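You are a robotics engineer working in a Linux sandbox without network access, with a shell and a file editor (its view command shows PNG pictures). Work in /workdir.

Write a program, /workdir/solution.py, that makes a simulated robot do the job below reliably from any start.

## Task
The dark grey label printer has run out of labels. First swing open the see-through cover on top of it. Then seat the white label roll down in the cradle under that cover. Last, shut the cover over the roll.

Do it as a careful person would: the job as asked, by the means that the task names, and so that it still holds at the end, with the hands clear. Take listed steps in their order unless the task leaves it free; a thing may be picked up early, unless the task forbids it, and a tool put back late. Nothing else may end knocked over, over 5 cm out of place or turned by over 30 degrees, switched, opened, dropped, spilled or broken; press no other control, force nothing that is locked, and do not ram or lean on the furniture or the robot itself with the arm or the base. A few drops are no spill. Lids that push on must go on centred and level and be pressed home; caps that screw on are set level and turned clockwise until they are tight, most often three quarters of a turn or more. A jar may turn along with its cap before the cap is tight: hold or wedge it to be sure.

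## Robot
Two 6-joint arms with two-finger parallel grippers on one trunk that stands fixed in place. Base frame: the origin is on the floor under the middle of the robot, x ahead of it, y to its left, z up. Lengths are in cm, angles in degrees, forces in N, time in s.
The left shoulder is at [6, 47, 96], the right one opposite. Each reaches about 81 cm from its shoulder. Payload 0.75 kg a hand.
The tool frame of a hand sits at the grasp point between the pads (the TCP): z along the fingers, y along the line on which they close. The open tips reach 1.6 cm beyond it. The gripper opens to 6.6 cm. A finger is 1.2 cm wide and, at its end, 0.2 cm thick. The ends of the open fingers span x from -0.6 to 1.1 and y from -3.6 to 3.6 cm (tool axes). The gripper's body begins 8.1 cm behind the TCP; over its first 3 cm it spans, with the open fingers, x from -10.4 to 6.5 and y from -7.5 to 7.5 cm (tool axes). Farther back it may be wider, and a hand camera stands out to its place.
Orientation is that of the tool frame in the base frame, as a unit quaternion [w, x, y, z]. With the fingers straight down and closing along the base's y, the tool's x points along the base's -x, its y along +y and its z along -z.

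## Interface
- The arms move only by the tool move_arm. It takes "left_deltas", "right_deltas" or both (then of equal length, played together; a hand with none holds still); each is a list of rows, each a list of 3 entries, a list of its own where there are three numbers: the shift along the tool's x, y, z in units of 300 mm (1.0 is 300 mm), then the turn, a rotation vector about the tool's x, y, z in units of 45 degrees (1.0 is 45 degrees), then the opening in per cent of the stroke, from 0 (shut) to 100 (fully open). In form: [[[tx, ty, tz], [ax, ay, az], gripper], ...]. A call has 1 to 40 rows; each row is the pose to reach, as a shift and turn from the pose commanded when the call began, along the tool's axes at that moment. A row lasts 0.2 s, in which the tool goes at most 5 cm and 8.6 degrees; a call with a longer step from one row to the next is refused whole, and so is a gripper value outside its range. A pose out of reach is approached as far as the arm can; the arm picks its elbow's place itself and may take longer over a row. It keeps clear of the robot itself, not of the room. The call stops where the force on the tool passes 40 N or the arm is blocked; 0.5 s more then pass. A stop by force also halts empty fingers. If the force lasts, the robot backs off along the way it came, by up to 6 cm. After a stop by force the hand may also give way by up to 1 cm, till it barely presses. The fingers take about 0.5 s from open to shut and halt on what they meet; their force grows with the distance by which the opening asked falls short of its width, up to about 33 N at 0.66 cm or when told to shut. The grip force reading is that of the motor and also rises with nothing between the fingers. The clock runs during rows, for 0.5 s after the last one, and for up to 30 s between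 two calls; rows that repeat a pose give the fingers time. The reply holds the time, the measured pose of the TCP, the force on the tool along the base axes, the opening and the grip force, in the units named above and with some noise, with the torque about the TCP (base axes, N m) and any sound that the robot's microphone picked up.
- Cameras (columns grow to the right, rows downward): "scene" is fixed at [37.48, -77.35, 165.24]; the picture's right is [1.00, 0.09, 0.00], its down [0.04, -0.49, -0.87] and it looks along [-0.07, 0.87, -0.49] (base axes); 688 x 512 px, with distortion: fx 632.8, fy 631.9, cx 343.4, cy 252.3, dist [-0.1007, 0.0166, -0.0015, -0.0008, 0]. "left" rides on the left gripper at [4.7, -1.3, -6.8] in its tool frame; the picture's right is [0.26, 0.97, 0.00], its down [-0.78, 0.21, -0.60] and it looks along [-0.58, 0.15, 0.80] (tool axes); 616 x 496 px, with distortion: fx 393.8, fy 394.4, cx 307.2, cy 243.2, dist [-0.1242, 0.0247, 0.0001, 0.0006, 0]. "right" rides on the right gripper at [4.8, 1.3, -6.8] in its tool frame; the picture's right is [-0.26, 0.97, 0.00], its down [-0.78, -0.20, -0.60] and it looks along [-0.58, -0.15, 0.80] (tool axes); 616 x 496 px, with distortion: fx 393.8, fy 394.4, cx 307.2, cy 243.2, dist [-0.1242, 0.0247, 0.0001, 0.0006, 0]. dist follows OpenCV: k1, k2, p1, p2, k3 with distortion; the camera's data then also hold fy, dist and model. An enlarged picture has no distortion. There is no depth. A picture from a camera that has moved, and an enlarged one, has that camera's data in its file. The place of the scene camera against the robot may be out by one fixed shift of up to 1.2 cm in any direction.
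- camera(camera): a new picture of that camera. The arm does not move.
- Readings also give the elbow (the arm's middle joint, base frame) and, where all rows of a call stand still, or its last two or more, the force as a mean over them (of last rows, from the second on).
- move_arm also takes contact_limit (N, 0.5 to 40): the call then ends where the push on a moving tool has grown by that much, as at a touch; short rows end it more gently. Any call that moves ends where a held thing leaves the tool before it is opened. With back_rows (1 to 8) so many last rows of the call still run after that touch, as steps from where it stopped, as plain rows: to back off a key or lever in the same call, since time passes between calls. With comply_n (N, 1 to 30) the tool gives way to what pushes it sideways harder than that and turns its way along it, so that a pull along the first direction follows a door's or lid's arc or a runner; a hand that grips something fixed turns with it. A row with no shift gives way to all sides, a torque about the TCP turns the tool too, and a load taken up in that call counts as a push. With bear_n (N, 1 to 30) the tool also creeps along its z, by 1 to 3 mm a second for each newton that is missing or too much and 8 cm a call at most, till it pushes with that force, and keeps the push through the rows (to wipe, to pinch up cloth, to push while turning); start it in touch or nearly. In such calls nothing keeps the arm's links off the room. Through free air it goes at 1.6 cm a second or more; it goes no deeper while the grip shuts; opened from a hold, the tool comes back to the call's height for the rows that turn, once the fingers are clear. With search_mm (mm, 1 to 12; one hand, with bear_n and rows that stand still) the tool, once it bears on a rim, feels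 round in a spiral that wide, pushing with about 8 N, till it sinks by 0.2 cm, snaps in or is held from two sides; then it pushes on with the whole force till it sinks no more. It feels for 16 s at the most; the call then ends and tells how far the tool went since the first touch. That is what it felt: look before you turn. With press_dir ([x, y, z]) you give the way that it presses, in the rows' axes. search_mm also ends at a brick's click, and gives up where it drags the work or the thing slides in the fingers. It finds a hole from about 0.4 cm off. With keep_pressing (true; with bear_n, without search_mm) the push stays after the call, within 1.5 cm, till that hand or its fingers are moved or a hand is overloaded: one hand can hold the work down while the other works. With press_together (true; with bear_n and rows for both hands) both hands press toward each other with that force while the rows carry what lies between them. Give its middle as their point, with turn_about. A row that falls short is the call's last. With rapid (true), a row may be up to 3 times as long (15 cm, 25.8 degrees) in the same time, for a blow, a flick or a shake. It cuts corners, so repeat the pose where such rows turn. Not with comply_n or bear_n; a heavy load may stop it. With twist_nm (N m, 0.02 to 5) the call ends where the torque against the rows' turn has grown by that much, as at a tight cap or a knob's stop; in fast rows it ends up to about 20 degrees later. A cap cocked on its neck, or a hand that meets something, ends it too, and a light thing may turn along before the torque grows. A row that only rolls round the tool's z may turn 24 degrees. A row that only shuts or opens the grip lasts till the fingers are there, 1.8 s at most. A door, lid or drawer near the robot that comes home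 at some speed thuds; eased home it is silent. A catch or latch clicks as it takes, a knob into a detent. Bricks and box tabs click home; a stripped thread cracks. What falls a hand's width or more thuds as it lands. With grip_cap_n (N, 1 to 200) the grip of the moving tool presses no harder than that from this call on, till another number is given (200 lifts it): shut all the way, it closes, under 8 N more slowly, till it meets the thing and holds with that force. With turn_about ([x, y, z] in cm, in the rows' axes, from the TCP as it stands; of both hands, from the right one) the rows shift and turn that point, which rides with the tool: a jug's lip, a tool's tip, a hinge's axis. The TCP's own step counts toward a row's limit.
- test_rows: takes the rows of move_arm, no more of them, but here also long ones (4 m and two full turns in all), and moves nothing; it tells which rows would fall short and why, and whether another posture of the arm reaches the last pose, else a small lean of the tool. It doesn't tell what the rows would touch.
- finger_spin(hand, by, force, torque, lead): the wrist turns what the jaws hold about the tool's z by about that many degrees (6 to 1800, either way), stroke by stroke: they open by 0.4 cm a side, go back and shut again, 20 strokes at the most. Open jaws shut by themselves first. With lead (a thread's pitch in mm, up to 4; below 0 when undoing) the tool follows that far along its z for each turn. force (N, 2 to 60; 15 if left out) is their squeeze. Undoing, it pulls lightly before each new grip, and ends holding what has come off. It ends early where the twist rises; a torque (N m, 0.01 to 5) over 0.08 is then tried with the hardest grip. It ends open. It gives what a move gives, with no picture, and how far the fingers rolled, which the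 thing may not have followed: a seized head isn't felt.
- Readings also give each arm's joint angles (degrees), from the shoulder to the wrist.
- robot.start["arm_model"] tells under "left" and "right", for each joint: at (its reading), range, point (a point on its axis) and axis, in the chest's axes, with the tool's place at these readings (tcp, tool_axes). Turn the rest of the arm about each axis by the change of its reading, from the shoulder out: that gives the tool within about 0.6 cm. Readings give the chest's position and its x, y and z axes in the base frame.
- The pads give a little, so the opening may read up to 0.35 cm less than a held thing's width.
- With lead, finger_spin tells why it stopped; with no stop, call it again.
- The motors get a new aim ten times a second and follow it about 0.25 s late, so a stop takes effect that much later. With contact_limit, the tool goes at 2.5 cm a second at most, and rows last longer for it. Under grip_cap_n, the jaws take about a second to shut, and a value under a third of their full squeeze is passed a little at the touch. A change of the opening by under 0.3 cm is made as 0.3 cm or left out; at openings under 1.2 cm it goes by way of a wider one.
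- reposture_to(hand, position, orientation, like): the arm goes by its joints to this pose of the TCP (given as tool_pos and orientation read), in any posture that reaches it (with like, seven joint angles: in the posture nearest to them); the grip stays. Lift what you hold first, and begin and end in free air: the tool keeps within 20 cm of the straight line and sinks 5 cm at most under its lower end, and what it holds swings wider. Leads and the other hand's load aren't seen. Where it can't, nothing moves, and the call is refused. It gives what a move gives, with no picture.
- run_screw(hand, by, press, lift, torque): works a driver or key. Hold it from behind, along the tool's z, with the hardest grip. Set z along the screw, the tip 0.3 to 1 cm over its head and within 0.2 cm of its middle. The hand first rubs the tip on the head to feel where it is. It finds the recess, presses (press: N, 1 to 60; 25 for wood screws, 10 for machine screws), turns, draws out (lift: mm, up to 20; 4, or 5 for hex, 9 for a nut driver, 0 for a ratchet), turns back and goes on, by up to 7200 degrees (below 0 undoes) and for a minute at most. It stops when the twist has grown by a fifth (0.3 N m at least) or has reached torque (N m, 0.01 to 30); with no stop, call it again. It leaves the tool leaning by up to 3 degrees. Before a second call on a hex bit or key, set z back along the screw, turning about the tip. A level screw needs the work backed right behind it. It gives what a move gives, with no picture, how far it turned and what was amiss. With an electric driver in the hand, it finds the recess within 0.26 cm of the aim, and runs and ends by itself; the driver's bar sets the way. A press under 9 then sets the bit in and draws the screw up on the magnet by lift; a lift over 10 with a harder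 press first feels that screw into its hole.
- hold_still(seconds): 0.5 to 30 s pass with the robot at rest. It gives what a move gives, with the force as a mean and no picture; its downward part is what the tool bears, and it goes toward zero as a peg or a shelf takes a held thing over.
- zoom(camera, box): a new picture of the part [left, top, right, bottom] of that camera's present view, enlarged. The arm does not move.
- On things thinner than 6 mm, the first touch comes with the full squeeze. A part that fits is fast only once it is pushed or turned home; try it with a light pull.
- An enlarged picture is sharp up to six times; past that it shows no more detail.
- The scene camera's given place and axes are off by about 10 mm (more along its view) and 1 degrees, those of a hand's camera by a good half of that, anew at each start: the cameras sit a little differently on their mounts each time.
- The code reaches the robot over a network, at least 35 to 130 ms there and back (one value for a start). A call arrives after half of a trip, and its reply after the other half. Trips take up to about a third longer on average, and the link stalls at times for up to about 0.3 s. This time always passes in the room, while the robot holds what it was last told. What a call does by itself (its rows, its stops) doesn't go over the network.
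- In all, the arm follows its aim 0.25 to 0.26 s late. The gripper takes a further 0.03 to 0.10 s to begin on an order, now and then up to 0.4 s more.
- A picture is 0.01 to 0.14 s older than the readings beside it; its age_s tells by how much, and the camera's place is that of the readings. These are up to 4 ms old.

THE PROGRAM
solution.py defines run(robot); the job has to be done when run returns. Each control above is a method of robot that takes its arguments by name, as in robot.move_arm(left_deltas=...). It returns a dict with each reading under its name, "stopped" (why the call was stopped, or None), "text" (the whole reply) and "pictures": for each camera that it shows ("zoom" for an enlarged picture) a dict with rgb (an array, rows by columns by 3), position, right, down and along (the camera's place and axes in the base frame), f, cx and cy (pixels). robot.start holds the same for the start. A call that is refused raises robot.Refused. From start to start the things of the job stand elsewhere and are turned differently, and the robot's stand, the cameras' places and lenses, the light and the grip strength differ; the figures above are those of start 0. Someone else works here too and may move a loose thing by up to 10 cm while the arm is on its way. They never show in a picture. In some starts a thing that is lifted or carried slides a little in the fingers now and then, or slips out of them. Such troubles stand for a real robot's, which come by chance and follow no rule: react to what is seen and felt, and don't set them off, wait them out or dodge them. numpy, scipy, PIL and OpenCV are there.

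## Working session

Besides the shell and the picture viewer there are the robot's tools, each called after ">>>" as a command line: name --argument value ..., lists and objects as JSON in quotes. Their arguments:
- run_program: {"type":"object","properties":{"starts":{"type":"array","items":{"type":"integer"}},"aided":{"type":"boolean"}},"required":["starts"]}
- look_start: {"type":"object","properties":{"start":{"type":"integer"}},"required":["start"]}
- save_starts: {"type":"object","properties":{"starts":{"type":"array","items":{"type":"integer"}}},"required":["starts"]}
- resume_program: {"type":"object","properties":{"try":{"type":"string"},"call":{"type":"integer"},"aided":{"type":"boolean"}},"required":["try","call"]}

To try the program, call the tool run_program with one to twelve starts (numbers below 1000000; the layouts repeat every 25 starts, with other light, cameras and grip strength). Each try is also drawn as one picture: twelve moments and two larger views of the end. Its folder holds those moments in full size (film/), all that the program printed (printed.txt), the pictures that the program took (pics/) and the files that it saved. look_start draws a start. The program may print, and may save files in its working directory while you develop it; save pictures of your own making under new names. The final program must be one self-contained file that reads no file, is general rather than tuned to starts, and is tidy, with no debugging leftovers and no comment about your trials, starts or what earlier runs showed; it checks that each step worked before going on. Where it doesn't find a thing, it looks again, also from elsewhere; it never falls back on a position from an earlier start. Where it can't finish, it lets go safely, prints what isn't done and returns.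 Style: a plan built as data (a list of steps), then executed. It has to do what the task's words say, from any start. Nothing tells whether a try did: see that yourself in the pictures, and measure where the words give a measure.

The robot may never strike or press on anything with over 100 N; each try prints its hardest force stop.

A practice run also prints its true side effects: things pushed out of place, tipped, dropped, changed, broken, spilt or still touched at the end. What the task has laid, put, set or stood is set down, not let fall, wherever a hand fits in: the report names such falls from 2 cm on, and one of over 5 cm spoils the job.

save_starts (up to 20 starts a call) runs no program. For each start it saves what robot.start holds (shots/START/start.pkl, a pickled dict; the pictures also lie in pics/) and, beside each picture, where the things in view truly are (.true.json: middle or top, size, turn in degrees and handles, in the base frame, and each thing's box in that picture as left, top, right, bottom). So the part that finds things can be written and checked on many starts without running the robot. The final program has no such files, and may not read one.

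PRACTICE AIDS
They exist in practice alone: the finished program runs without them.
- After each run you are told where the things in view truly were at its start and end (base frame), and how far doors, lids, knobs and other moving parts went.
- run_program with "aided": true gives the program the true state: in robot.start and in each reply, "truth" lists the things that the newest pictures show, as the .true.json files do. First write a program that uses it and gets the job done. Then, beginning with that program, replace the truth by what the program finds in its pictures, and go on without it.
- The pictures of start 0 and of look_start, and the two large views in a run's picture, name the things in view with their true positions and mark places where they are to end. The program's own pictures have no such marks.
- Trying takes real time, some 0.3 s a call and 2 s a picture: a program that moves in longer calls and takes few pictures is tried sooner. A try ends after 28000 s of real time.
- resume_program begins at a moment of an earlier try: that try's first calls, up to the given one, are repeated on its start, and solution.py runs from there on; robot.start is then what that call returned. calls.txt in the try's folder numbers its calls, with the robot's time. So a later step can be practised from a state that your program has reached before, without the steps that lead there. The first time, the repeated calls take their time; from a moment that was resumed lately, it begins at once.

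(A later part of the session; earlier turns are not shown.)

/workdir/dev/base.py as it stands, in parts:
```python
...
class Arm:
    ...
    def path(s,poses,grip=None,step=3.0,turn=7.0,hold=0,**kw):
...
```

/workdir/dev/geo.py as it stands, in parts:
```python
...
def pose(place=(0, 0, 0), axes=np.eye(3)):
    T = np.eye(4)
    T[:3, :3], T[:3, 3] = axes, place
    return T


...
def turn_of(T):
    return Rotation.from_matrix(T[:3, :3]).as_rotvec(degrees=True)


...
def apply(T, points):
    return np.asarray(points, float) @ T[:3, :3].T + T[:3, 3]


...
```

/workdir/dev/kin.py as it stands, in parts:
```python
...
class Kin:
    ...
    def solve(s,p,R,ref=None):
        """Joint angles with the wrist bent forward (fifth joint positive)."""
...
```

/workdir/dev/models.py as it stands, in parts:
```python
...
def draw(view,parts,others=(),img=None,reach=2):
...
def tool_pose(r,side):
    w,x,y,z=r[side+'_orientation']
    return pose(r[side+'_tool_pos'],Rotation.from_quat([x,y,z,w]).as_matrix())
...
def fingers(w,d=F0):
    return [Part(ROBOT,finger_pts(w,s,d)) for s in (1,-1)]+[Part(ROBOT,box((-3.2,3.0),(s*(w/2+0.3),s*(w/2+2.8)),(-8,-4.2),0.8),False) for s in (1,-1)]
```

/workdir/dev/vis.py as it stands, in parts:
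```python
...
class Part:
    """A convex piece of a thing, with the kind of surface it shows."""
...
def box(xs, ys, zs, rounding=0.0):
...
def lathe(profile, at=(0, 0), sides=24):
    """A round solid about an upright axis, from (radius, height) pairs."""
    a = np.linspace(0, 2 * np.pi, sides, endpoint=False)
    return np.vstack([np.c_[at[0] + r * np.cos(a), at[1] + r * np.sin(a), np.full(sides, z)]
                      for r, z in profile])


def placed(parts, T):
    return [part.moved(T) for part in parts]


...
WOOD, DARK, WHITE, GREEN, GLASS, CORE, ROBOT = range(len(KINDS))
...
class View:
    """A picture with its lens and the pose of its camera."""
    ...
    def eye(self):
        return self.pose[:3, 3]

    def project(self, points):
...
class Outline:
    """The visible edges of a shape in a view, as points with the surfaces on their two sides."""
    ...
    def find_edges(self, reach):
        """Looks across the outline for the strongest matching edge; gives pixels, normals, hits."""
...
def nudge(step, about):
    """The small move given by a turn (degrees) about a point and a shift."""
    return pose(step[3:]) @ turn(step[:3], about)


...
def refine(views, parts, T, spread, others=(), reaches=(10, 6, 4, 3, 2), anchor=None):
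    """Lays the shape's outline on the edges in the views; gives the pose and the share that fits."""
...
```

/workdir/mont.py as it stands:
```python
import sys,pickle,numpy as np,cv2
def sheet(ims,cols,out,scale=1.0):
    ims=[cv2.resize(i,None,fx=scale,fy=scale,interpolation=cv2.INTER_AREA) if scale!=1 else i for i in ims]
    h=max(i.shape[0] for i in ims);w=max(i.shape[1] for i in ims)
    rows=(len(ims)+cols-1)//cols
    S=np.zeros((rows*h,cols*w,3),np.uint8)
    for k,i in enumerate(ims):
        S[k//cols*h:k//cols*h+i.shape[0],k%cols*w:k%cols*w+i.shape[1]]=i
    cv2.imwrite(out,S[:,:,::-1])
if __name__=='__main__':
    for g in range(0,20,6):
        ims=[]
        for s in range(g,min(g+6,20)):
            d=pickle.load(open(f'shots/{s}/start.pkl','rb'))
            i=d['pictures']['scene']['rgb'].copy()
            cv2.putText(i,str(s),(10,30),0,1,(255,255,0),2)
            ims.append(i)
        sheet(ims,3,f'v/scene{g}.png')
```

View /workdir/start0/pics/000_scene.png

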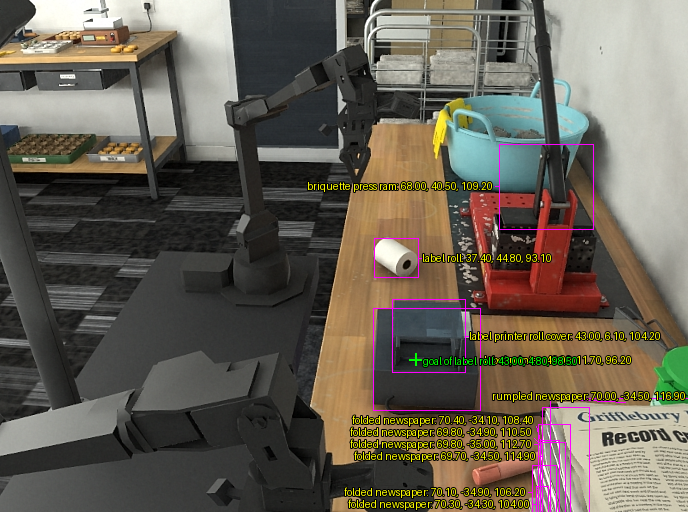

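View /workdir/v/a.png

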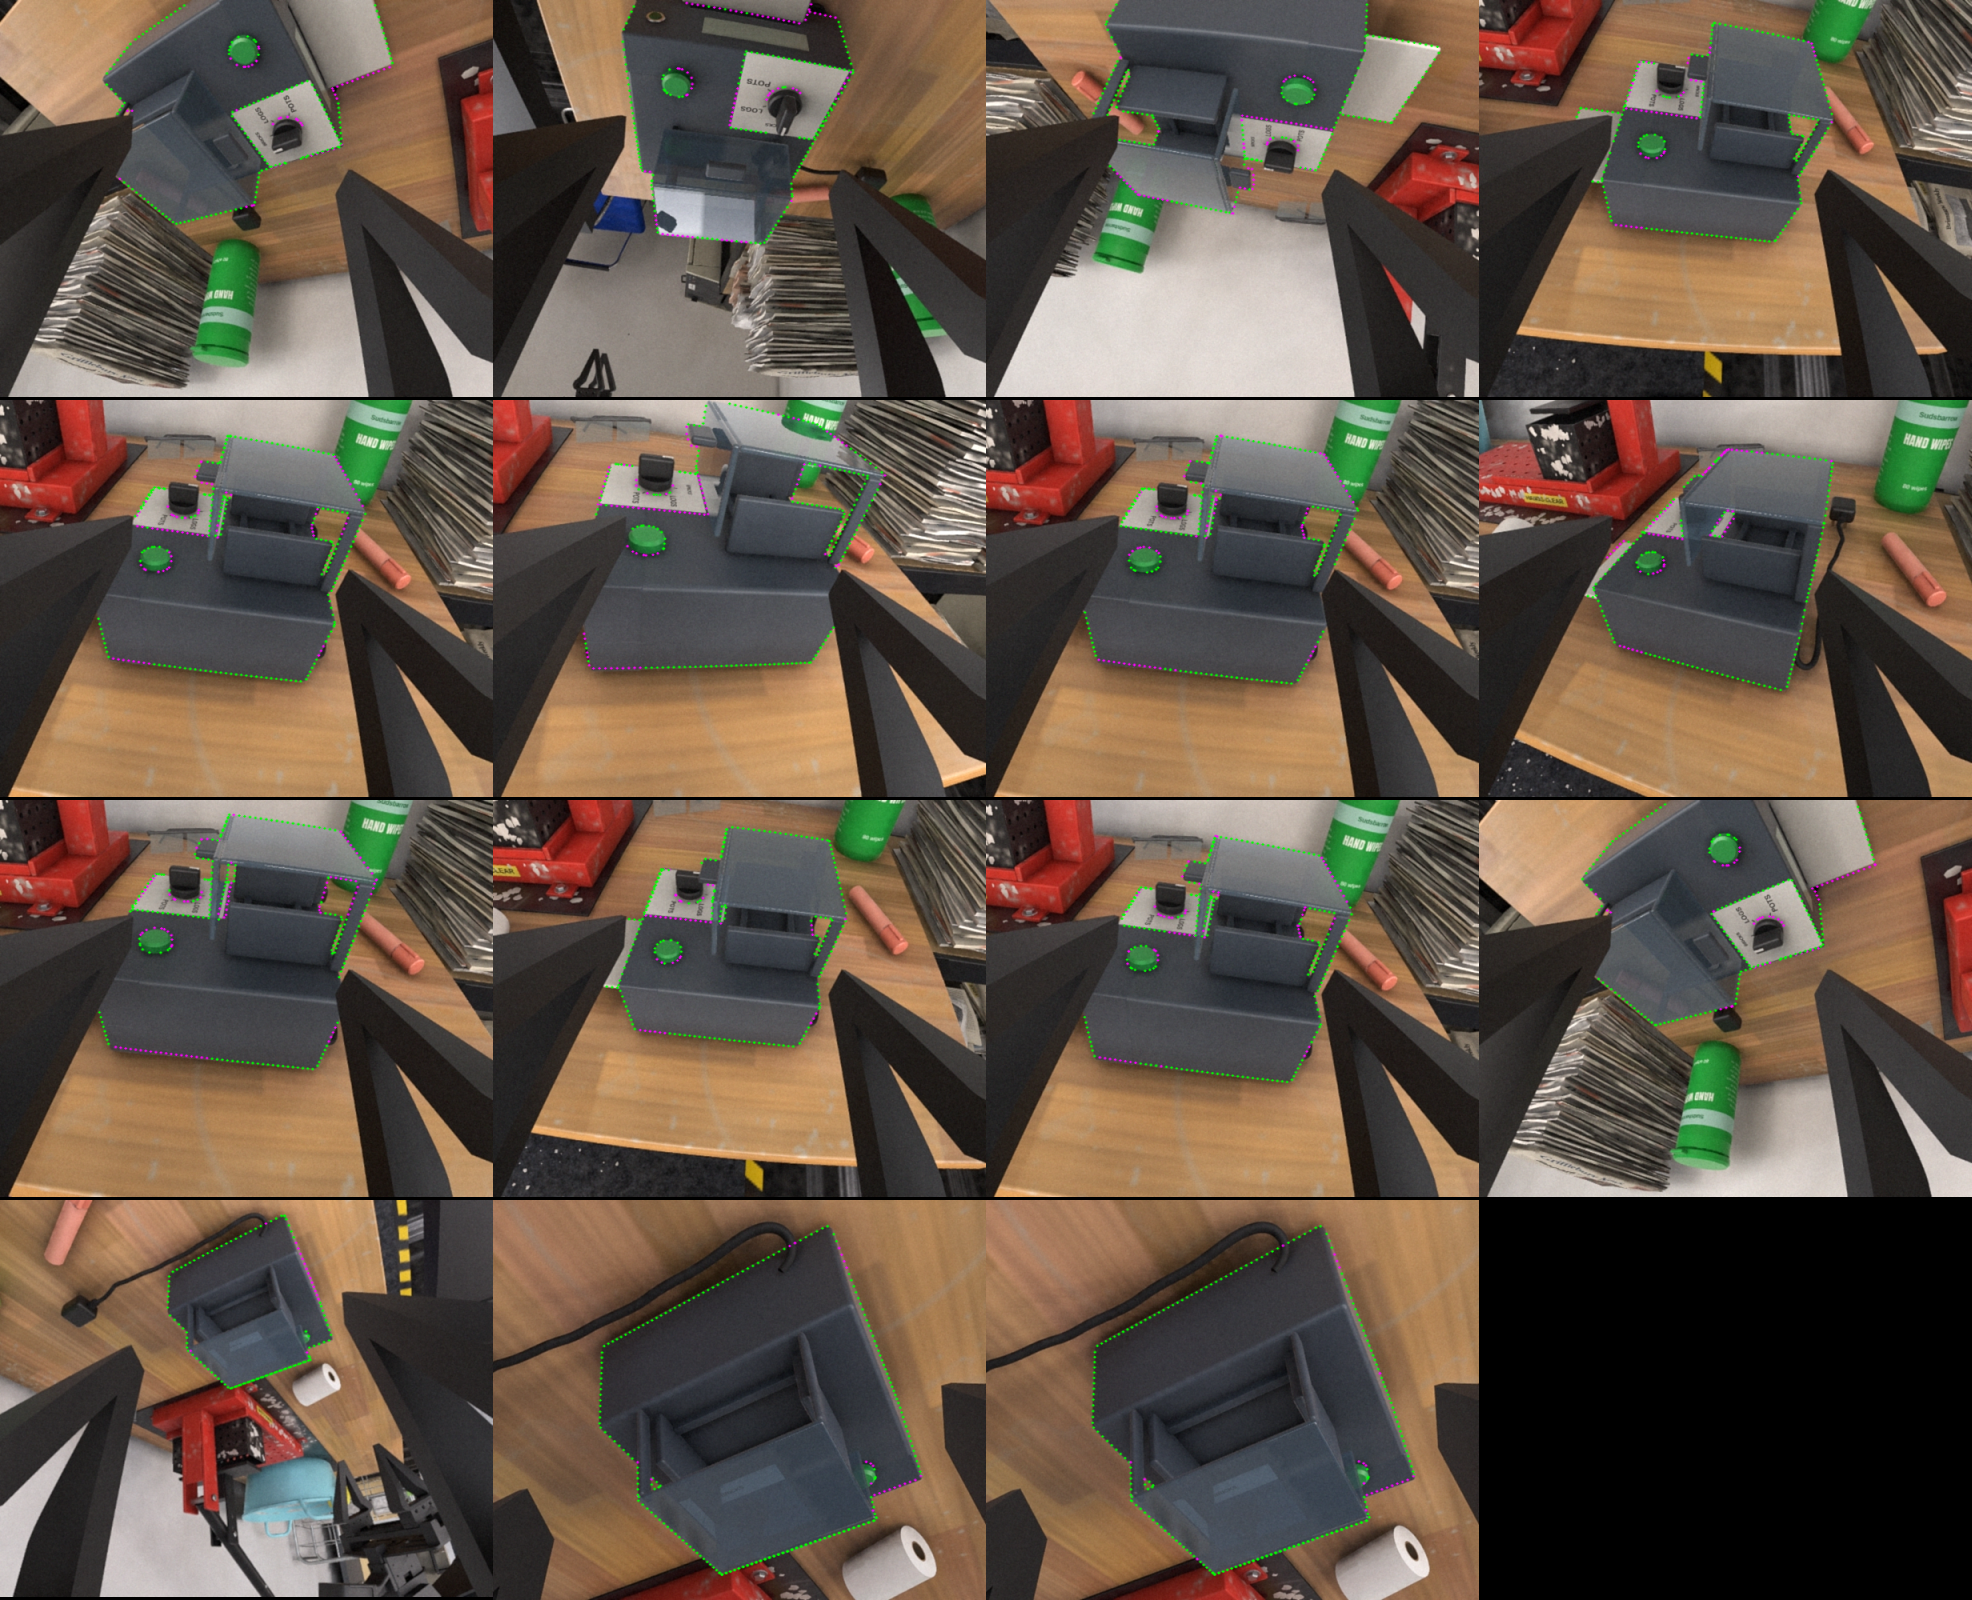

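```bash
cd /workdir; cat shots/0/pics/*scene.true.json | head -c 3500; ls shots/0/pics runs/006_start8
```

```text
{"time_s": 0.0, "things": [{"name": "label printer roll cover", "centre": [43.0, 6.1, 104.2], "handles": [[43.0, 10.6, 104.3]], "moves": "turns", "axis": [1.0, 0.0, 0.0], "pivot": [43.0, 0.0, 99.0], "now": -0.0, "shut_open": [0.0, 90.0], "box": [392, 299, 465, 372]}, {"name": "label roll", "centre": [37.4, 44.8, 93.1], "size": [8.0, 6.2, 6.2], "yaw": -50.0, "tilt": 0, "foot_top_z": [90.0, 96.2], "box": [374, 238, 418, 277]}, {"name": "label printer roll cradle", "top": [43.0, 4.8, 98.5], "size": [8.4, 6.0], "yaw": -180.0}, {"name": "label printer print button", "centre": [38.5, 13.5, 98.8], "handles": [[38.5, 13.5, 99.3]], "moves": "slides", "axis": [0.0, 0.0, -1.0], "now": -0.0, "shut_open": [0.0, 0.4]}, {"name": "label printer", "centre": [43.0, 11.7, 96.2], "size": [17.0, 23.5, 12.5], "yaw": -180.0, "tilt": 0, "foot_top_z": [90.0, 102.5], "box": [373, 308, 480, 410]}, {"name": "briquette press ram", "centre": [68.0, 40.5, 109.2], "moves": "slides", "axis": [0.0, 0.0, -1.0], "now": 0.0, "shut_open": [-0.2, 5.0], "box": [499, 144, 593, 229]}, {"name": "folded newspaper", "centre": [69.7, -34.5, 114.9], "size": [18.8, 28.8, 2.2], "yaw": -90.0, "tilt": 0, "foot_top_z": [113.8, 116.0], "box": [542, 407, 589, 520]}, {"name": "folded newspaper", "centre": [69.8, -35.0, 112.7], "size": [18.8, 28.8, 2.2], "yaw": 88.0, "tilt": 0, "foot_top_z": [111.6, 113.8], "box": [538, 424, 570, 520]}, {"name": "folded newspaper", "centre": [69.8, -34.9, 110.5], "size": [18.8, 28.8, 2.2], "yaw": -92.0, "tilt": 0, "foot_top_z": [109.4, 111.7], "box": [538, 442, 565, 520]}, {"name": "rumpled newspaper", "centre": [69.0, -56.5, 104.6], "size": [17.6, 27.0, 3.5], "yaw": -90.0, "tilt":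 0, "foot_top_z": [102.9, 106.4]}, {"name": "rumpled newspaper", "centre": [70.0, -34.5, 116.9], "size": [17.6, 27.0, 1.6], "yaw": -87.0, "tilt": 0, "foot_top_z": [116.0, 117.7], "box": [550, 398, 701, 519]}, {"name": "folded newspaper", "centre": [69.5, -56.6, 101.8], "size": [18.8, 28.8, 2.2], "yaw": -90.0, "tilt": 0, "foot_top_z": [100.7, 102.9]}, {"name": "folded newspaper", "centre": [70.1, -34.9, 106.2], "size": [18.8, 28.8, 2.2], "yaw": -88.0, "tilt": 0, "foot_top_z": [105.1, 107.3], "box": [532, 465, 556, 520]}, {"name": "folded newspaper", "centre": [70.4, -34.1, 108.4], "size": [18.8, 28.8, 2.2], "yaw": 90.0, "tilt": 0, "foot_top_z": [107.3, 109.5], "box": [540, 440, 559, 520]}, {"name": "folded newspaper", "centre": [70.3, -34.3, 104.0], "size": [18.8, 28.8, 2.2], "yaw": -92.0, "tilt": 0, "foot_top_z": [102.9, 105.1], "box": [536, 486, 548, 520]}, {"name": "folded newspaper", "centre": [69.6, -57.1, 99.6], "size": [18.8, 28.8, 2.2], "yaw": -88.0, "tilt": 0, "foot_top_z": [98.5, 100.7]}]}runs/006_start8:
calls.txt
film
film.png
log.pkl
pics
printed.txt
solution.py

shots/0/pics:
000_left.json
000_left.png
000_left.true.json
000_right.json
000_right.png
000_right.true.json
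000_scene.json
000_scene.png
000_scene.true.json
```

```bash
cd /workdir/dev; python3 -c "
import pickle,numpy as np
np.set_printoptions(precision=2, suppress=True, linewidth=200)
d=pickle.load(open('../shots/0/start.pkl','rb'))
print(d.keys())
for k,v in d['arm_model']['left'].items(): print(k,v)
print(d['arm_model'].keys())
"
cat > t5.py <<'E'
import pickle
from models import *
from kin import Kin
np.set_printoptions(precision=2, suppress=True, linewidth=200)
D=pickle.load(open('fit2.pkl','rb'))
for s in (8,0,4,15):
    rows=[x for x in D if x[0]==s and x[2]=='left']
    K=Kin(rows[0][8]['left'])
    def fk(q): p,R,_,_=K.fk(q); return pose(p,R)
    Q=[np.array(x[3]['left_joint angles'])[[0,1,3,4,5,6]] for x in rows]
    H=[tool_pose(x[3],'left') for x in rows]; Ht=[x[7] for x in rows]
    print('fk err',np.array([gap(fk(q),h) for q,h in zip(Q,H)]).max(0))
    for name,sig in [('joints',np.r_[[3]*6,[1e-3]*12]),('joints+mount',np.r_[[3]*6,[.5]*3,[.3]*3,[1e-3]*6]),('joints+tool',np.r_[[3]*6,[4]*3,[1]*3,[1e-3]*6]),('all',np.r_[[3]*6,[4]*3,[1]*3,[1]*6])]:
        def res(x,raw=False):
            r=[]
            for q,h,ht in zip(Q,H,Ht):
                P=nudge(x[12:18],np.array([6,47,96.]))@fk(q+x[:6])@inv(fk(q))@h@nudge(x[6:12],np.zeros(3))
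                r.append(np.r_[turn_of(ht@inv(P)),ht[:3,3]-P[:3,3]])
            r=np.array(r)
            return r if raw else np.r_[(r/[.5,.5,.5,.2,.2,.2]).ravel(),x/sig]
        x=least_squares(res,np.zeros(18),loss='soft_l1').x
        print(s,name,x,'\n   rms',np.sqrt((res(x,True)**2).mean(0)))
    if s==8: print(res(x,True))
E
python3 t5.py
```

```text
dict_keys(['stopped', 'text', 'time_s', 'left_tool_pos', 'left_orientation', 'left_contact_force', 'left_torque', 'left_gripper_width', 'left_finger_force', 'left_joint angles', 'left_elbow', 'right_tool_pos', 'right_orientation', 'right_contact_force', 'right_torque', 'right_gripper_width', 'right_finger_force', 'right_joint angles', 'right_elbow', 'chest position', 'chest axes', 'pictures', 'arm_model'])
at [36.55, -3.57, 0.0, 64.18, -0.01, 120.0, 36.45]
range [[-175.0, 175.0], [-104.0, 70.0], [0.0, 0.0], [2.0, 178.0], [-175.0, 175.0], [-105.0, 126.0], [-175.0, 175.0]]
point [[6.0, 47.0, -4.8], [6.0, 47.0, 0.0], [6.0, 47.0, 0.0], [9.27, 44.57, 30.31], [23.27, 34.2, 40.13], [30.27, 29.01, 45.04], [30.18, 29.08, 34.56]]
axis [[0.0, 0.0, -1.0], [0.5955, 0.8034, 0.0], [0.0, 0.0, 0.0], [0.5955, 0.8034, 0.0], [-0.6999, 0.5188, -0.4908], [0.5954, 0.8034, 0.0002], [0.0083, -0.0064, 0.9999]]
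slides [False, False, False, False, False, False, False]
tcp [30.11, 29.14, 25.06]
tool_axes [[-1.0, 0.0008, 0.0075], [0.0009, 1.0, 0.0064], [-0.0075, 0.0064, -1.0]]
dict_keys(['left', 'right'])
fk err [0.08 0.16]
8 joints [ 1.95 -0.   -0.14 -2.32 -1.26 -4.58  0.   -0.    0.    0.    0.   -0.    0.   -0.   -0.   -0.    0.   -0.  ] 
   rms [0.81 0.72 0.48 0.18 0.44 0.13]
8 joints+mount [ 1.74  0.27 -0.09 -2.6  -1.53 -4.34  0.38 -0.41  0.07  0.19 -0.07 -0.3   0.   -0.   -0.   -0.    0.   -0.  ] 
   rms [0.63 0.75 0.26 0.21 0.31 0.13]
8 joints+tool [ 1.7   0.35 -0.12 -2.63 -1.61 -1.52  0.48 -0.44  2.88  0.24 -0.09 -0.36  0.   -0.   -0.   -0.    0.   -0.  ] 
   rms [0.6  0.76 0.24 0.22 0.3  0.13]
8 all [ 0.42  0.78 -1.1  -2.2  -2.29 -1.82  0.1   0.03  3.87  0.2   0.03  0.05 -0.59 -0.34 -0.05 -1.3  -0.08 -0.52] 
   rms [0.32 0.26 0.12 0.08 0.09 0.07]
[[-0.29 -0.28 -0.02 -0.15  0.18  0.  ]
 [-0.09  0.57  0.    0.01 -0.04 -0.07]
 [ 0.92  0.47  0.01  0.17 -0.15  0.21]
 [ 0.43  0.04  0.07  0.06 -0.06  0.01]
 [ 0.02  0.08 -0.09  0.04  0.02  0.01]
 [ 0.06  0.17 -0.2   0.04  0.01 -0.04]
 [-0.16 -0.04  0.1  -0.03 -0.02 -0.02]
 [ 0.04 -0.15 -0.2   0.   -0.04  0.03]
 [-0.17 -0.2   0.24 -0.04 -0.07 -0.07]
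 [ 0.05 -0.13 -0.13  0.01  0.09 -0.01]
 [-0.08 -0.05 -0.    0.   -0.01 -0.03]
 [-0.19 -0.21  0.03 -0.16  0.13  0.03]]
fk err [0.06 0.14]
0 joints [ 2.35  0.55 -0.59 -4.35 -0.89  1.32  0.   -0.   -0.    0.    0.   -0.    0.   -0.   -0.   -0.   -0.   -0.  ] 
   rms [0.72 0.73 0.68 0.25 0.28 0.13]
0 joints+mount [ 2.13  0.74 -0.4  -4.58 -1.25  1.47  0.64 -0.21 -0.03  0.18 -0.02 -0.32  0.   -0.   -0.   -0.   -0.   -0.  ] 
   rms [0.53 0.85 0.35 0.28 0.16 0.13]
0 joints+tool [ 2.11  0.77 -0.38 -4.63 -1.32  0.63  0.74 -0.24 -0.89  0.21 -0.04 -0.35  0.   -0.   -0.   -0.   -0.   -0.  ] 
   rms [0.51 0.86 0.34 0.29 0.15 0.14]
0 all [ 0.71  1.21 -0.75 -4.05 -1.49  0.1  -0.33  0.05 -0.23  0.15 -0.09 -0.17 -1.04 -0.78 -0.08 -0.87 -0.64 -0.71] 
   rms [0.21 0.26 0.17 0.1  0.08 0.08]
fk err [0.06 0.15]
4 joints [-0.7   0.54  0.38 -0.15 -1.89 -4.41 -0.   -0.    0.    0.    0.    0.    0.    0.    0.    0.   -0.   -0.  ] 
   rms [0.73 0.42 0.44 0.46 0.26 0.4 ]
4 joints+mount [ 0.05 -0.29  0.91 -0.21 -1.19 -4.14 -0.1  -0.58  0.07 -0.17  0.39  0.88  0.   -0.   -0.   -0.    0.   -0.  ] 
   rms [0.57 0.33 0.24 0.12 0.13 0.09]
4 joints+tool [ 0.09 -0.36  0.95 -0.24 -1.11 -1.38 -0.1  -0.67  2.83 -0.24  0.42  0.92  0.   -0.   -0.   -0.    0.   -0.  ] 
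   rms [0.56 0.33 0.24 0.12 0.13 0.09]
4 all [-0.4   0.8   0.47  0.26 -1.03 -1.63 -0.74 -0.66  3.13 -0.24  0.41  1.02 -1.12 -0.77  0.05 -0.31 -0.18 -0.37] 
   rms [0.25 0.18 0.18 0.09 0.07 0.06]
fk err [0.06 0.17]
15 joints [-0.31 -0.08 -0.57 -0.05  1.28 -0.12  0.   -0.    0.    0.    0.    0.   -0.    0.    0.   -0.    0.   -0.  ] 
   rms [0.53 0.2  0.26 0.06 0.2  0.21]
15 joints+mount [-0.3  -0.09 -0.39 -0.07  1.13  0.01  0.12 -0.1   0.    0.18  0.04  0.04 -0.    0.    0.   -0.    0.   -0.  ] 
   rms [0.49 0.19 0.3  0.06 0.16 0.13]
15 joints+tool [-0.29 -0.09 -0.37 -0.09  1.11  0.06  0.15 -0.11  0.04  0.19  0.04  0.04 -0.    0.    0.   -0.    0.   -0.  ] 
   rms [0.48 0.19 0.31 0.06 0.15 0.13]
15 all [-0.34  0.82 -0.74 -0.02  1.38 -0.13 -0.19 -0.2   0.36  0.16 -0.01  0.02 -1.14 -0.28  0.04 -0.06 -0.1  -0.39] 
   rms [0.23 0.21 0.19 0.04 0.1  0.08]
```

```bash
cd /workdir/dev; cat > t6.py <<'E'
import pickle,sys
sys.path.insert(0,'..')
from mont import sheet
from models import *
D=pickle.load(open('fit2.pkl','rb'))
ims=[]
for s,tag in [(8,'c'),(8,'h'),(0,'c'),(15,'b')]:
    x=[x for x in D if x[0]==s and x[1]==tag][0]
    im=x[4]['rgb']; im=(255*(im/255.)**0.6).astype(np.uint8)
    ims.append(cv2.resize(im[:360,60:560],None,fx=2,fy=2,interpolation=cv2.INTER_CUBIC))
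sheet(ims,2,'../v/a.png',0.9)
E
python3 t6.py
```

```text
(no output)
```

View /workdir/v/a.png

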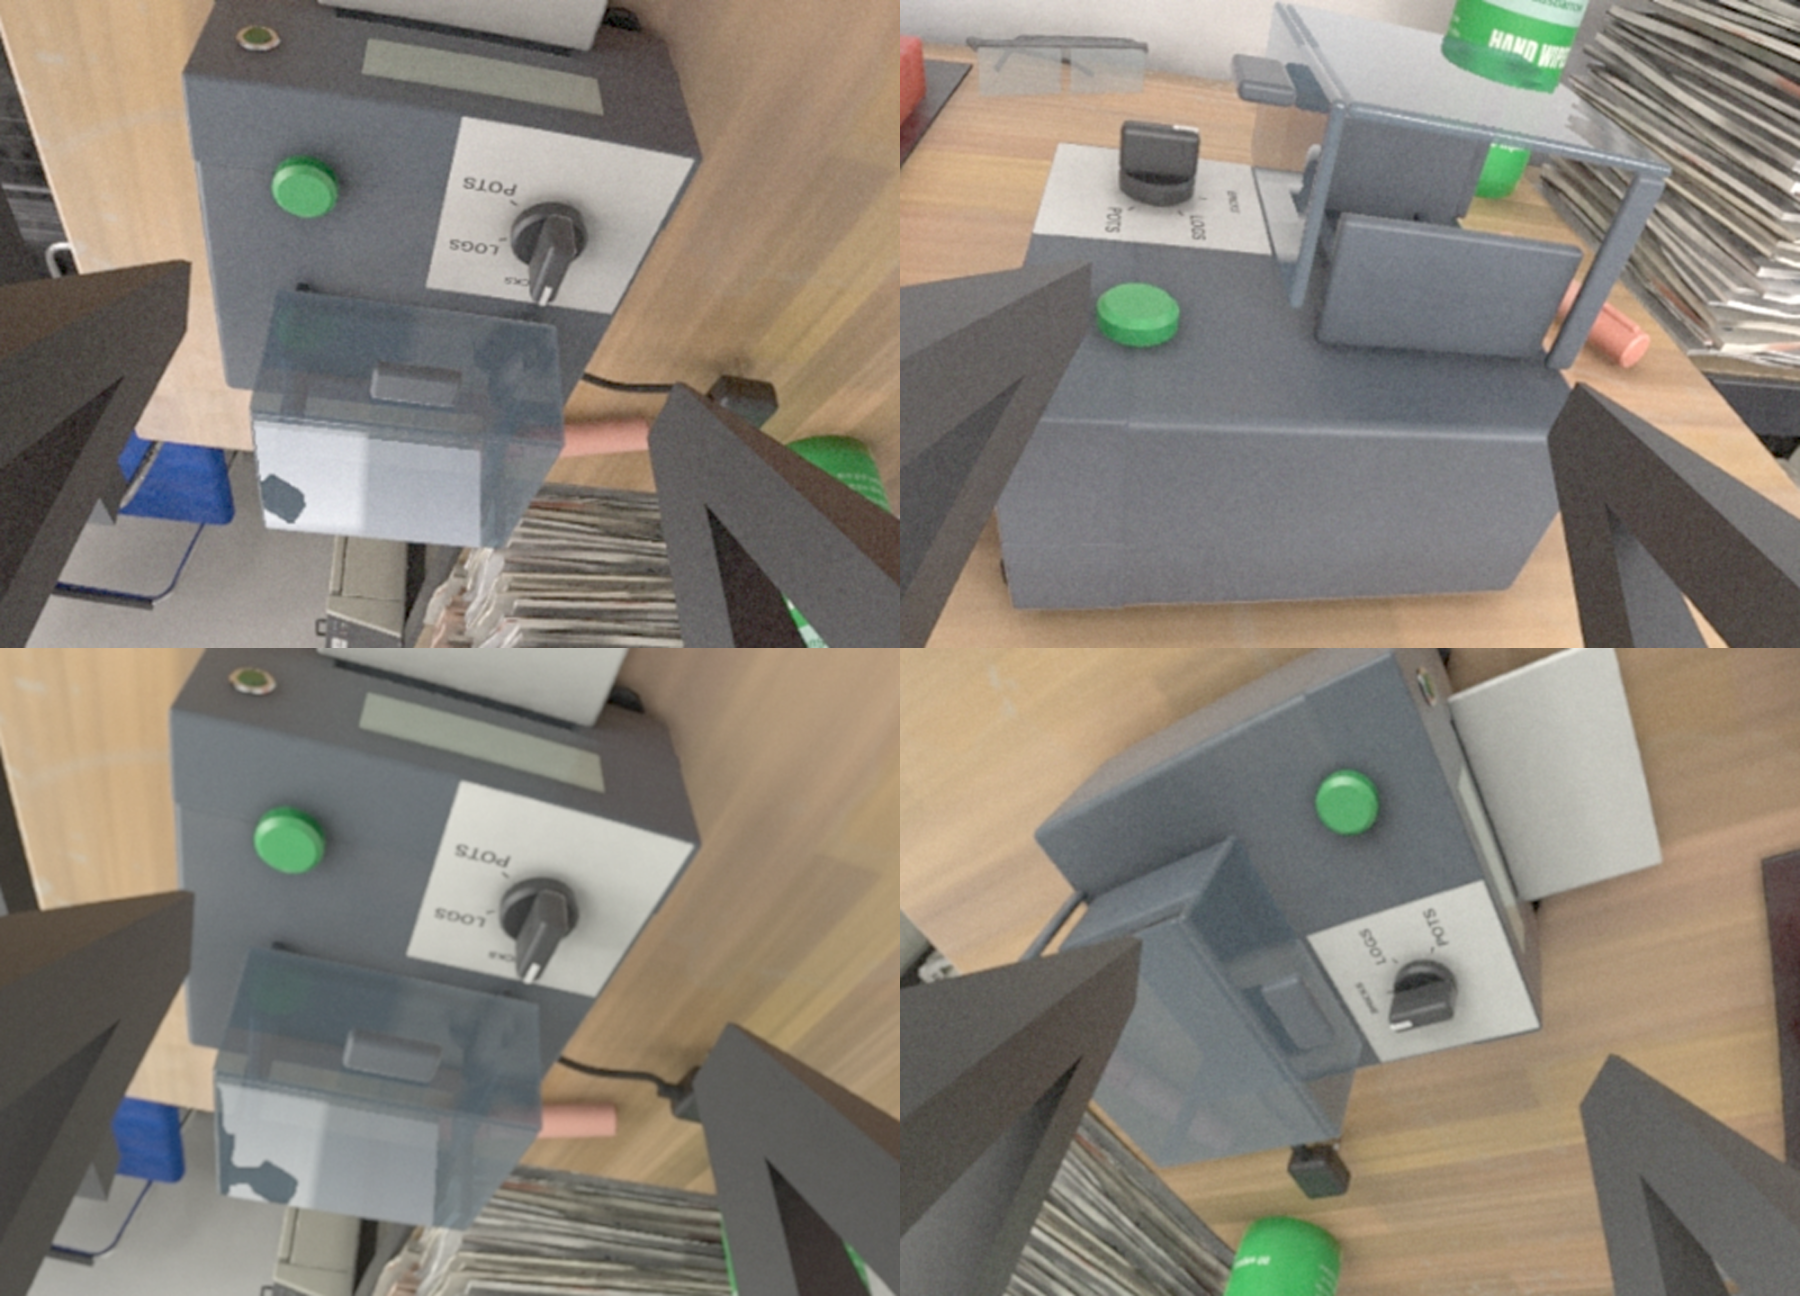

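```bash
cd /workdir/dev; cat > t7.py <<'E'
import pickle,sys
sys.path.insert(0,'..')
from mont import sheet
from models import *
np.set_printoptions(precision=2, suppress=True, linewidth=200)
d=dict(bx=8.5,by0=0.,bys=13.5,by1=17.,bz=-7.7,br=0.4,fr=0.12,fx=8.5,px0=0.2,px1=8.2,py0=9.,py1=17.,pz=0.03,btr=1.15,btz=0.6,btr2=0.95,bth=0.8,
        cx=5.5,cy0=0.,cy1=9.6,cz=7.2,wz=1.7,tx=1.5,ty0=10.1,ty=11.1,tz0=5.5,tz1=6.1,yx=5.,yy=23.5,yz=-5.2,yt=0.3,kx=4.8,ky0=0.9,ky1=8.6,kz=4.0,dr=1.5,dz=0.7,ox=5.5,ox0=5.1,oy0=0.,oy=0.8)
def raw(d):
    g=type('D',(),d)
    return [(DARK,box((-g.bx,g.bx),(g.by0,g.bys+1),(g.bz,0),g.br),1),
      (DARK,box((-g.fx,g.fx),(g.bys,g.by1),(g.bz,0),g.fr),1),
      (WHITE,box((g.px0,g.px1),(g.py0,g.py1),(0,g.pz)),1),
      (GREEN,lathe([(g.btr,0),(g.btr,g.btz),(g.btr2,g.bth)],(-4.5,13.5)),1),
      (DARK,lathe([(g.dr,0),(g.dr,g.dz),(g.dr-0.2,g.dz+0.2)],(4.2,13)),1),
      (DARK,lathe([(1.7,0.9),(1.7,2.6)],(4.2,13),10),0),
      (WHITE,box((-g.yx,g.yx),(17,g.yy),(g.yz-g.yt,g.yz)),1),
      (DARK,box((-g.kx,-4.2),(g.ky0,g.ky1),(0,g.kz),0.15),1),
      (DARK,box((4.2,g.kx),(g.ky0,g.ky1),(0,g.kz),0.15),1),
      (GLASS,box((-g.cx,g.cx),(g.cy0,g.cy1),(g.cz-0.3,g.cz)),1),
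      (GLASS,box((-g.cx,g.cx),(g.cy1-0.3,g.cy1),(g.wz,g.cz)),1),
      (DARK,box((-g.tx,g.tx),(g.ty0,g.ty),(g.tz0,g.tz1),0.15),1),
      (DARK,box((-g.ox,-g.ox0),(g.oy0,g.oy),(0.1,6.9)),1),
      (DARK,box((g.ox0,g.ox),(g.oy0,g.oy),(0.1,6.9)),1)]
V=[]
for p,T,_ in pickle.load(open('fit1.pkl','rb')):
    v=View(p); del v.likeness; V.append([v,T,[]])
for s,tag,side,r,p,vp,T,Ht,am in pickle.load(open('fit2.pkl','rb')):
    if tag in('g2','g3','g4','b2'): continue
    v=View(p); del v.likeness; v.pose=vp; V.append([v,T,placed(fingers(6.6),tool_pose(r,side))])
print(len(V))
keys=[k for k in d if k not in('bys',)]; x00=np.array([d[k] for k in keys])
sig=np.array([0.01 if k in('bx','by0','by1') else 0.3 for k in keys])
for reach in (5,4,3,3,2,2):
    R=raw(d); parts=[Part(k,p,bool(t)) for k,p,t in R]
    pts=np.vstack([p for _,p,_ in R]); 
    dP=np.stack([(np.vstack([p for _,p,_ in raw({**d,k:d[k]+0.01})])-pts)/0.01 for k in keys],-1)
    off=np.cumsum([0]+[len(p) for _,p,_ in R])
    A=np.diag(1/sig**2); b=(x00-[d[k] for k in keys])/sig**2; sh=[]
    for e in V:
        v,T,oth=e
        T,s=refine([v],parts,T,np.array([4,4,4,2,2,2.]),oth,reaches=(reach,)); e[1]=T; sh.append(s)
        PP=placed(parts,T); Js=[];Ps=[];rs=[]
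        for j,part in enumerate(parts):
            if not part.traced: continue
            o=Outline(v,[PP[j]],PP[:j]+PP[j+1:]+oth)
            if not len(o.points): continue
            px,n,f=o.find_edges(reach)
            if not f.any(): continue
            W=o.points[f];px=px[f];n=n[f]; loc=apply(inv(T),W)
            a,c=part.edges[:,0],part.edges[:,1]
            t=np.clip(np.einsum('nek,ek->ne',loc[:,None]-a,c-a)/np.sum((c-a)**2,1),0,1)
            i=np.linalg.norm(a+t[...,None]*(c-a)-loc[:,None],axis=2).argmin(1); t=t[np.arange(len(i)),i]
            ia=np.linalg.norm(a[i][:,None]-R[j][1],axis=2).argmin(1)+off[j]; ic=np.linalg.norm(c[i][:,None]-R[j][1],axis=2).argmin(1)+off[j]
            dl=dP[ia]*(1-t)[:,None,None]+dP[ic]*t[:,None,None]
            G=np.stack([np.sum((v.project(W+1e-3*ax)-v.project(W))*n,1)/1e-3 for ax in np.eye(3)],1)
            Js.append(np.einsum('nk,nkp->np',G@T[:3,:3],dl)); Ps.append(np.c_[np.cross(W-T[:3,3],G),G]); rs.append(np.sum((px-v.project(W))*n,1))
        J,P,r=np.vstack(Js),np.vstack(Ps),np.concatenate(rs); w=1/np.sqrt(1+(r/(0.35*reach))**2)*0.5
        J,P,r=J*w[:,None],P*w[:,None],r*w
        J=J-P@np.linalg.lstsq(P,J,rcond=None)[0]
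        A+=J.T@J; b+=J.T@r
    dx=np.linalg.solve(A,b); sd=np.sqrt(np.diag(np.linalg.inv(A)))
    for k,e in zip(keys,dx): d[k]+=e
    d['fr']=max(d['fr'],0.02); d['pz']=max(d['pz'],0.01)
    print(reach,np.mean(sh))
print(', '.join('%s=%.2f(%.2f)'%(k,d[k],s) for k,s in zip(keys,sd)))
sheet([draw(v,placed(parts,T),oth) for v,T,oth in V[::7]][:9],3,'../v/a.png',0.9)
E
time python3 t7.py
```

```text
61
5 0.6761889982695641
4 0.586893105798557
3 0.5662622860614323
3 0.5856827448480806
2 0.5886737425011453
2 0.5883525296839994
bx=8.51(0.01), by0=0.01(0.01), by1=16.99(0.01), bz=-7.90(0.02), br=0.47(0.03), fr=0.23(0.03), fx=8.51(0.01), px0=0.29(0.01), px1=8.13(0.02), py0=9.07(0.02), py1=16.90(0.01), pz=0.01(0.02), btr=1.07(0.01), btz=0.59(0.03), btr2=0.91(0.13), bth=0.76(0.11), cx=5.46(0.01), cy0=0.05(0.02), cy1=9.55(0.01), cz=7.00(0.02), wz=1.34(0.06), tx=1.71(0.08), ty0=9.91(0.17), ty=11.16(0.02), tz0=5.53(0.06), tz1=5.75(0.05), yx=4.99(0.02), yy=23.48(0.02), yz=-5.44(0.03), yt=0.19(0.06), kx=4.91(0.03), ky0=1.03(0.03), ky1=8.50(0.06), kz=3.83(0.03), dr=1.25(0.02), dz=0.70(0.30), ox=5.46(0.02), ox0=5.17(0.02), oy0=0.04(0.02), oy=0.92(0.03)
real	0m18.192s
user	0m32.802s
sys	0m0.667s
```

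View /workdir/v/a.png

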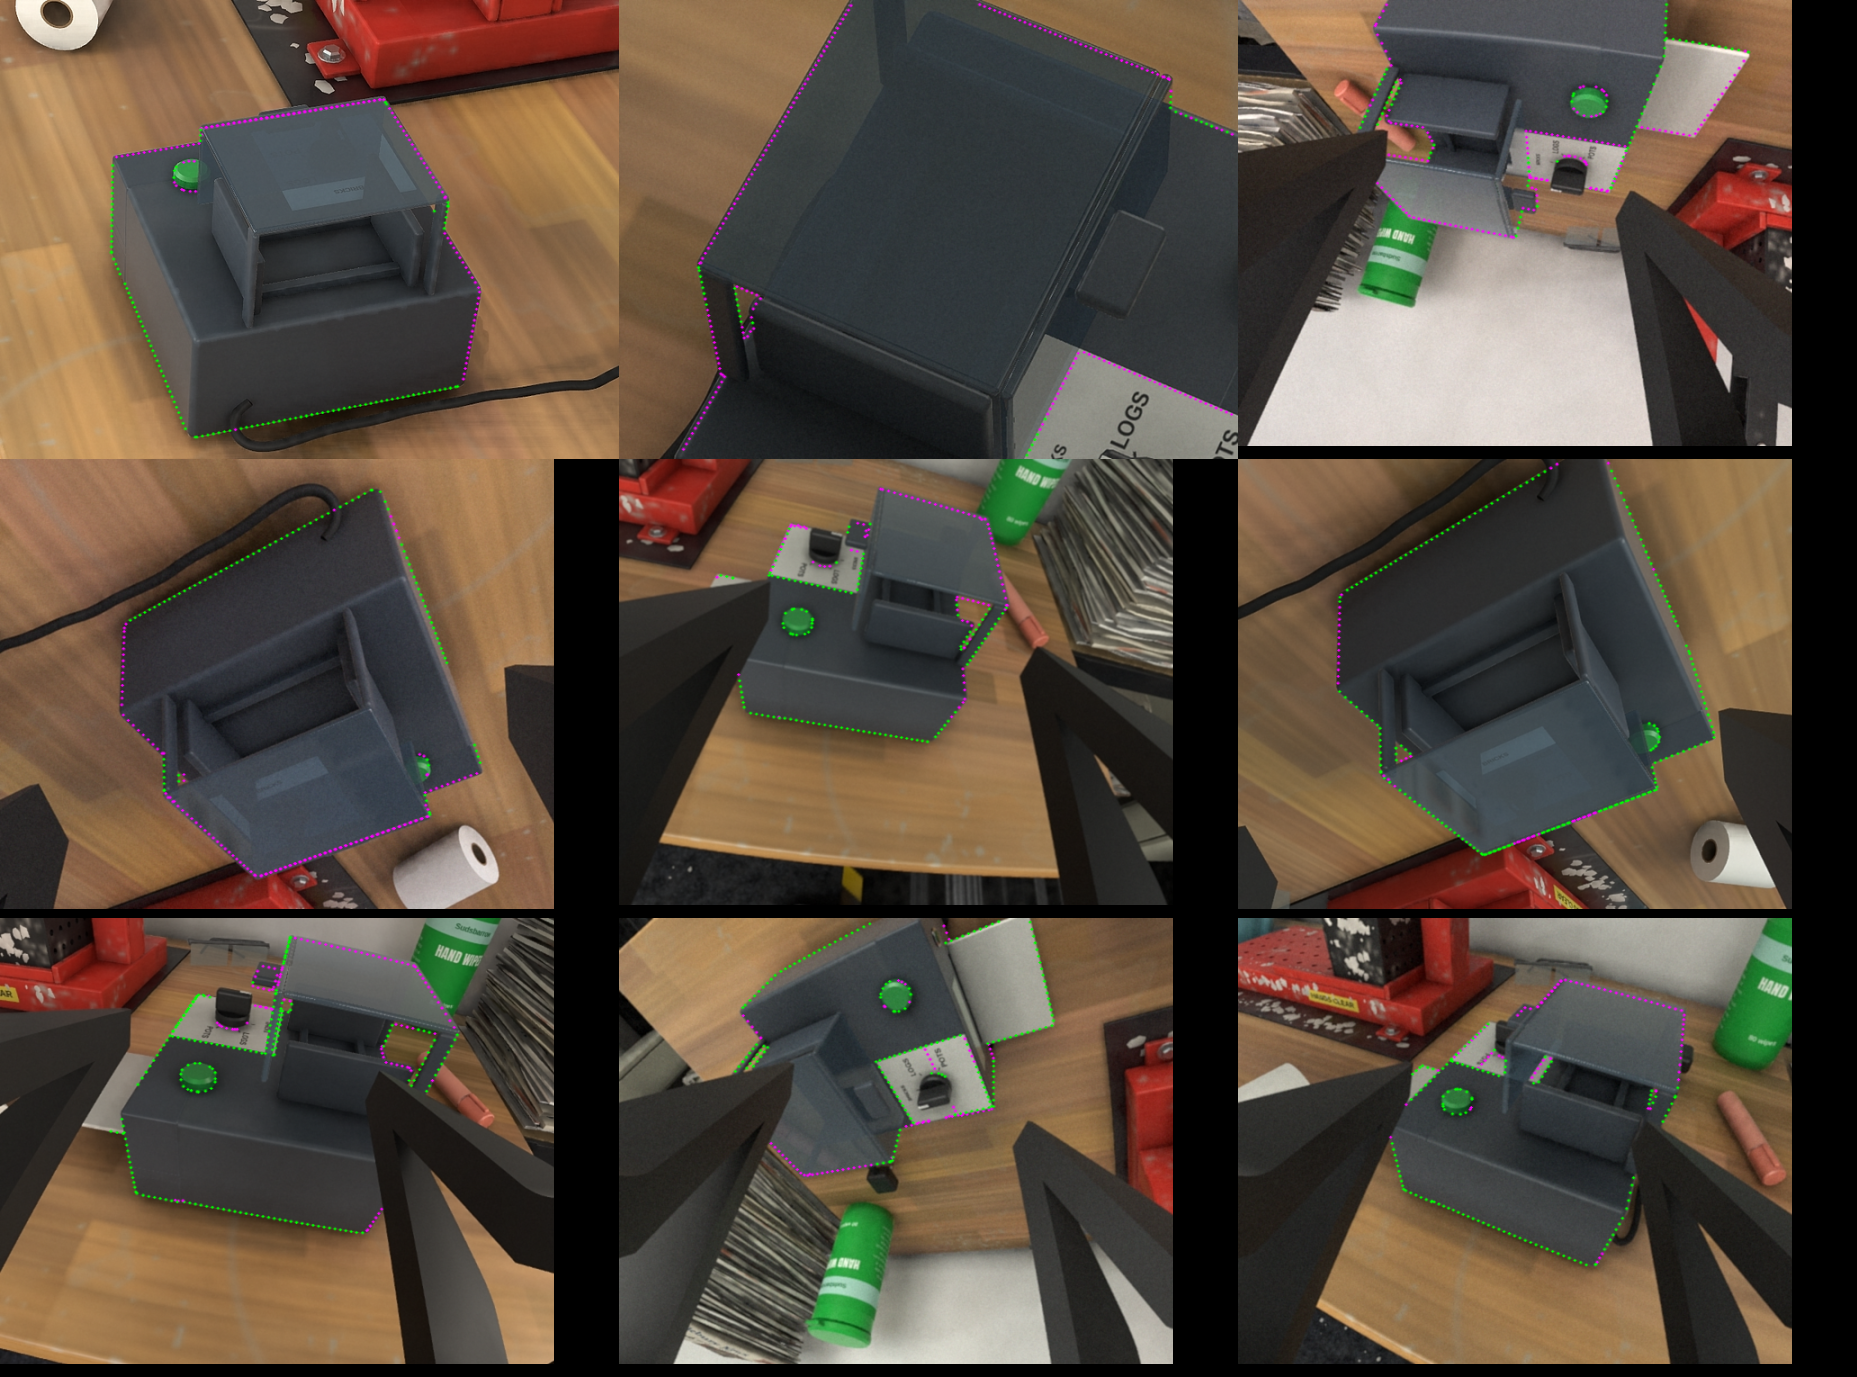

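```bash
cd /workdir/dev; sed -i "s/k in('bx','by0','by1')/k in('bx','by0','by1','pz')/; s/sig=np.array(\[0.01 if/sig=np.array([0.002 if/" t7.py; python3 t7.py
```

```text
61
5 0.6761889982695641
4 0.5934666332921079
3 0.6007630675717295
3 0.6271972733640391
2 0.6494442967624892
2 0.676705723215967
bx=8.50(0.00), by0=0.00(0.00), by1=17.00(0.00), bz=-7.88(0.02), br=0.40(0.03), fr=0.22(0.02), fx=8.51(0.01), px0=0.31(0.01), px1=8.13(0.01), py0=9.08(0.01), py1=16.90(0.01), pz=0.03(0.00), btr=1.07(0.01), btz=0.62(0.02), btr2=0.92(0.14), bth=0.77(0.11), cx=5.46(0.01), cy0=0.02(0.02), cy1=9.55(0.01), cz=7.04(0.01), wz=1.36(0.05), tx=1.56(0.07), ty0=9.82(0.13), ty=11.17(0.02), tz0=5.55(0.04), tz1=5.82(0.05), yx=5.00(0.02), yy=23.49(0.02), yz=-5.44(0.03), yt=0.19(0.06), kx=4.88(0.02), ky0=0.99(0.03), ky1=8.50(0.06), kz=3.87(0.02), dr=1.23(0.02), dz=0.70(0.30), ox=5.45(0.02), ox0=5.15(0.02), oy0=0.02(0.02), oy=0.89(0.02)
```

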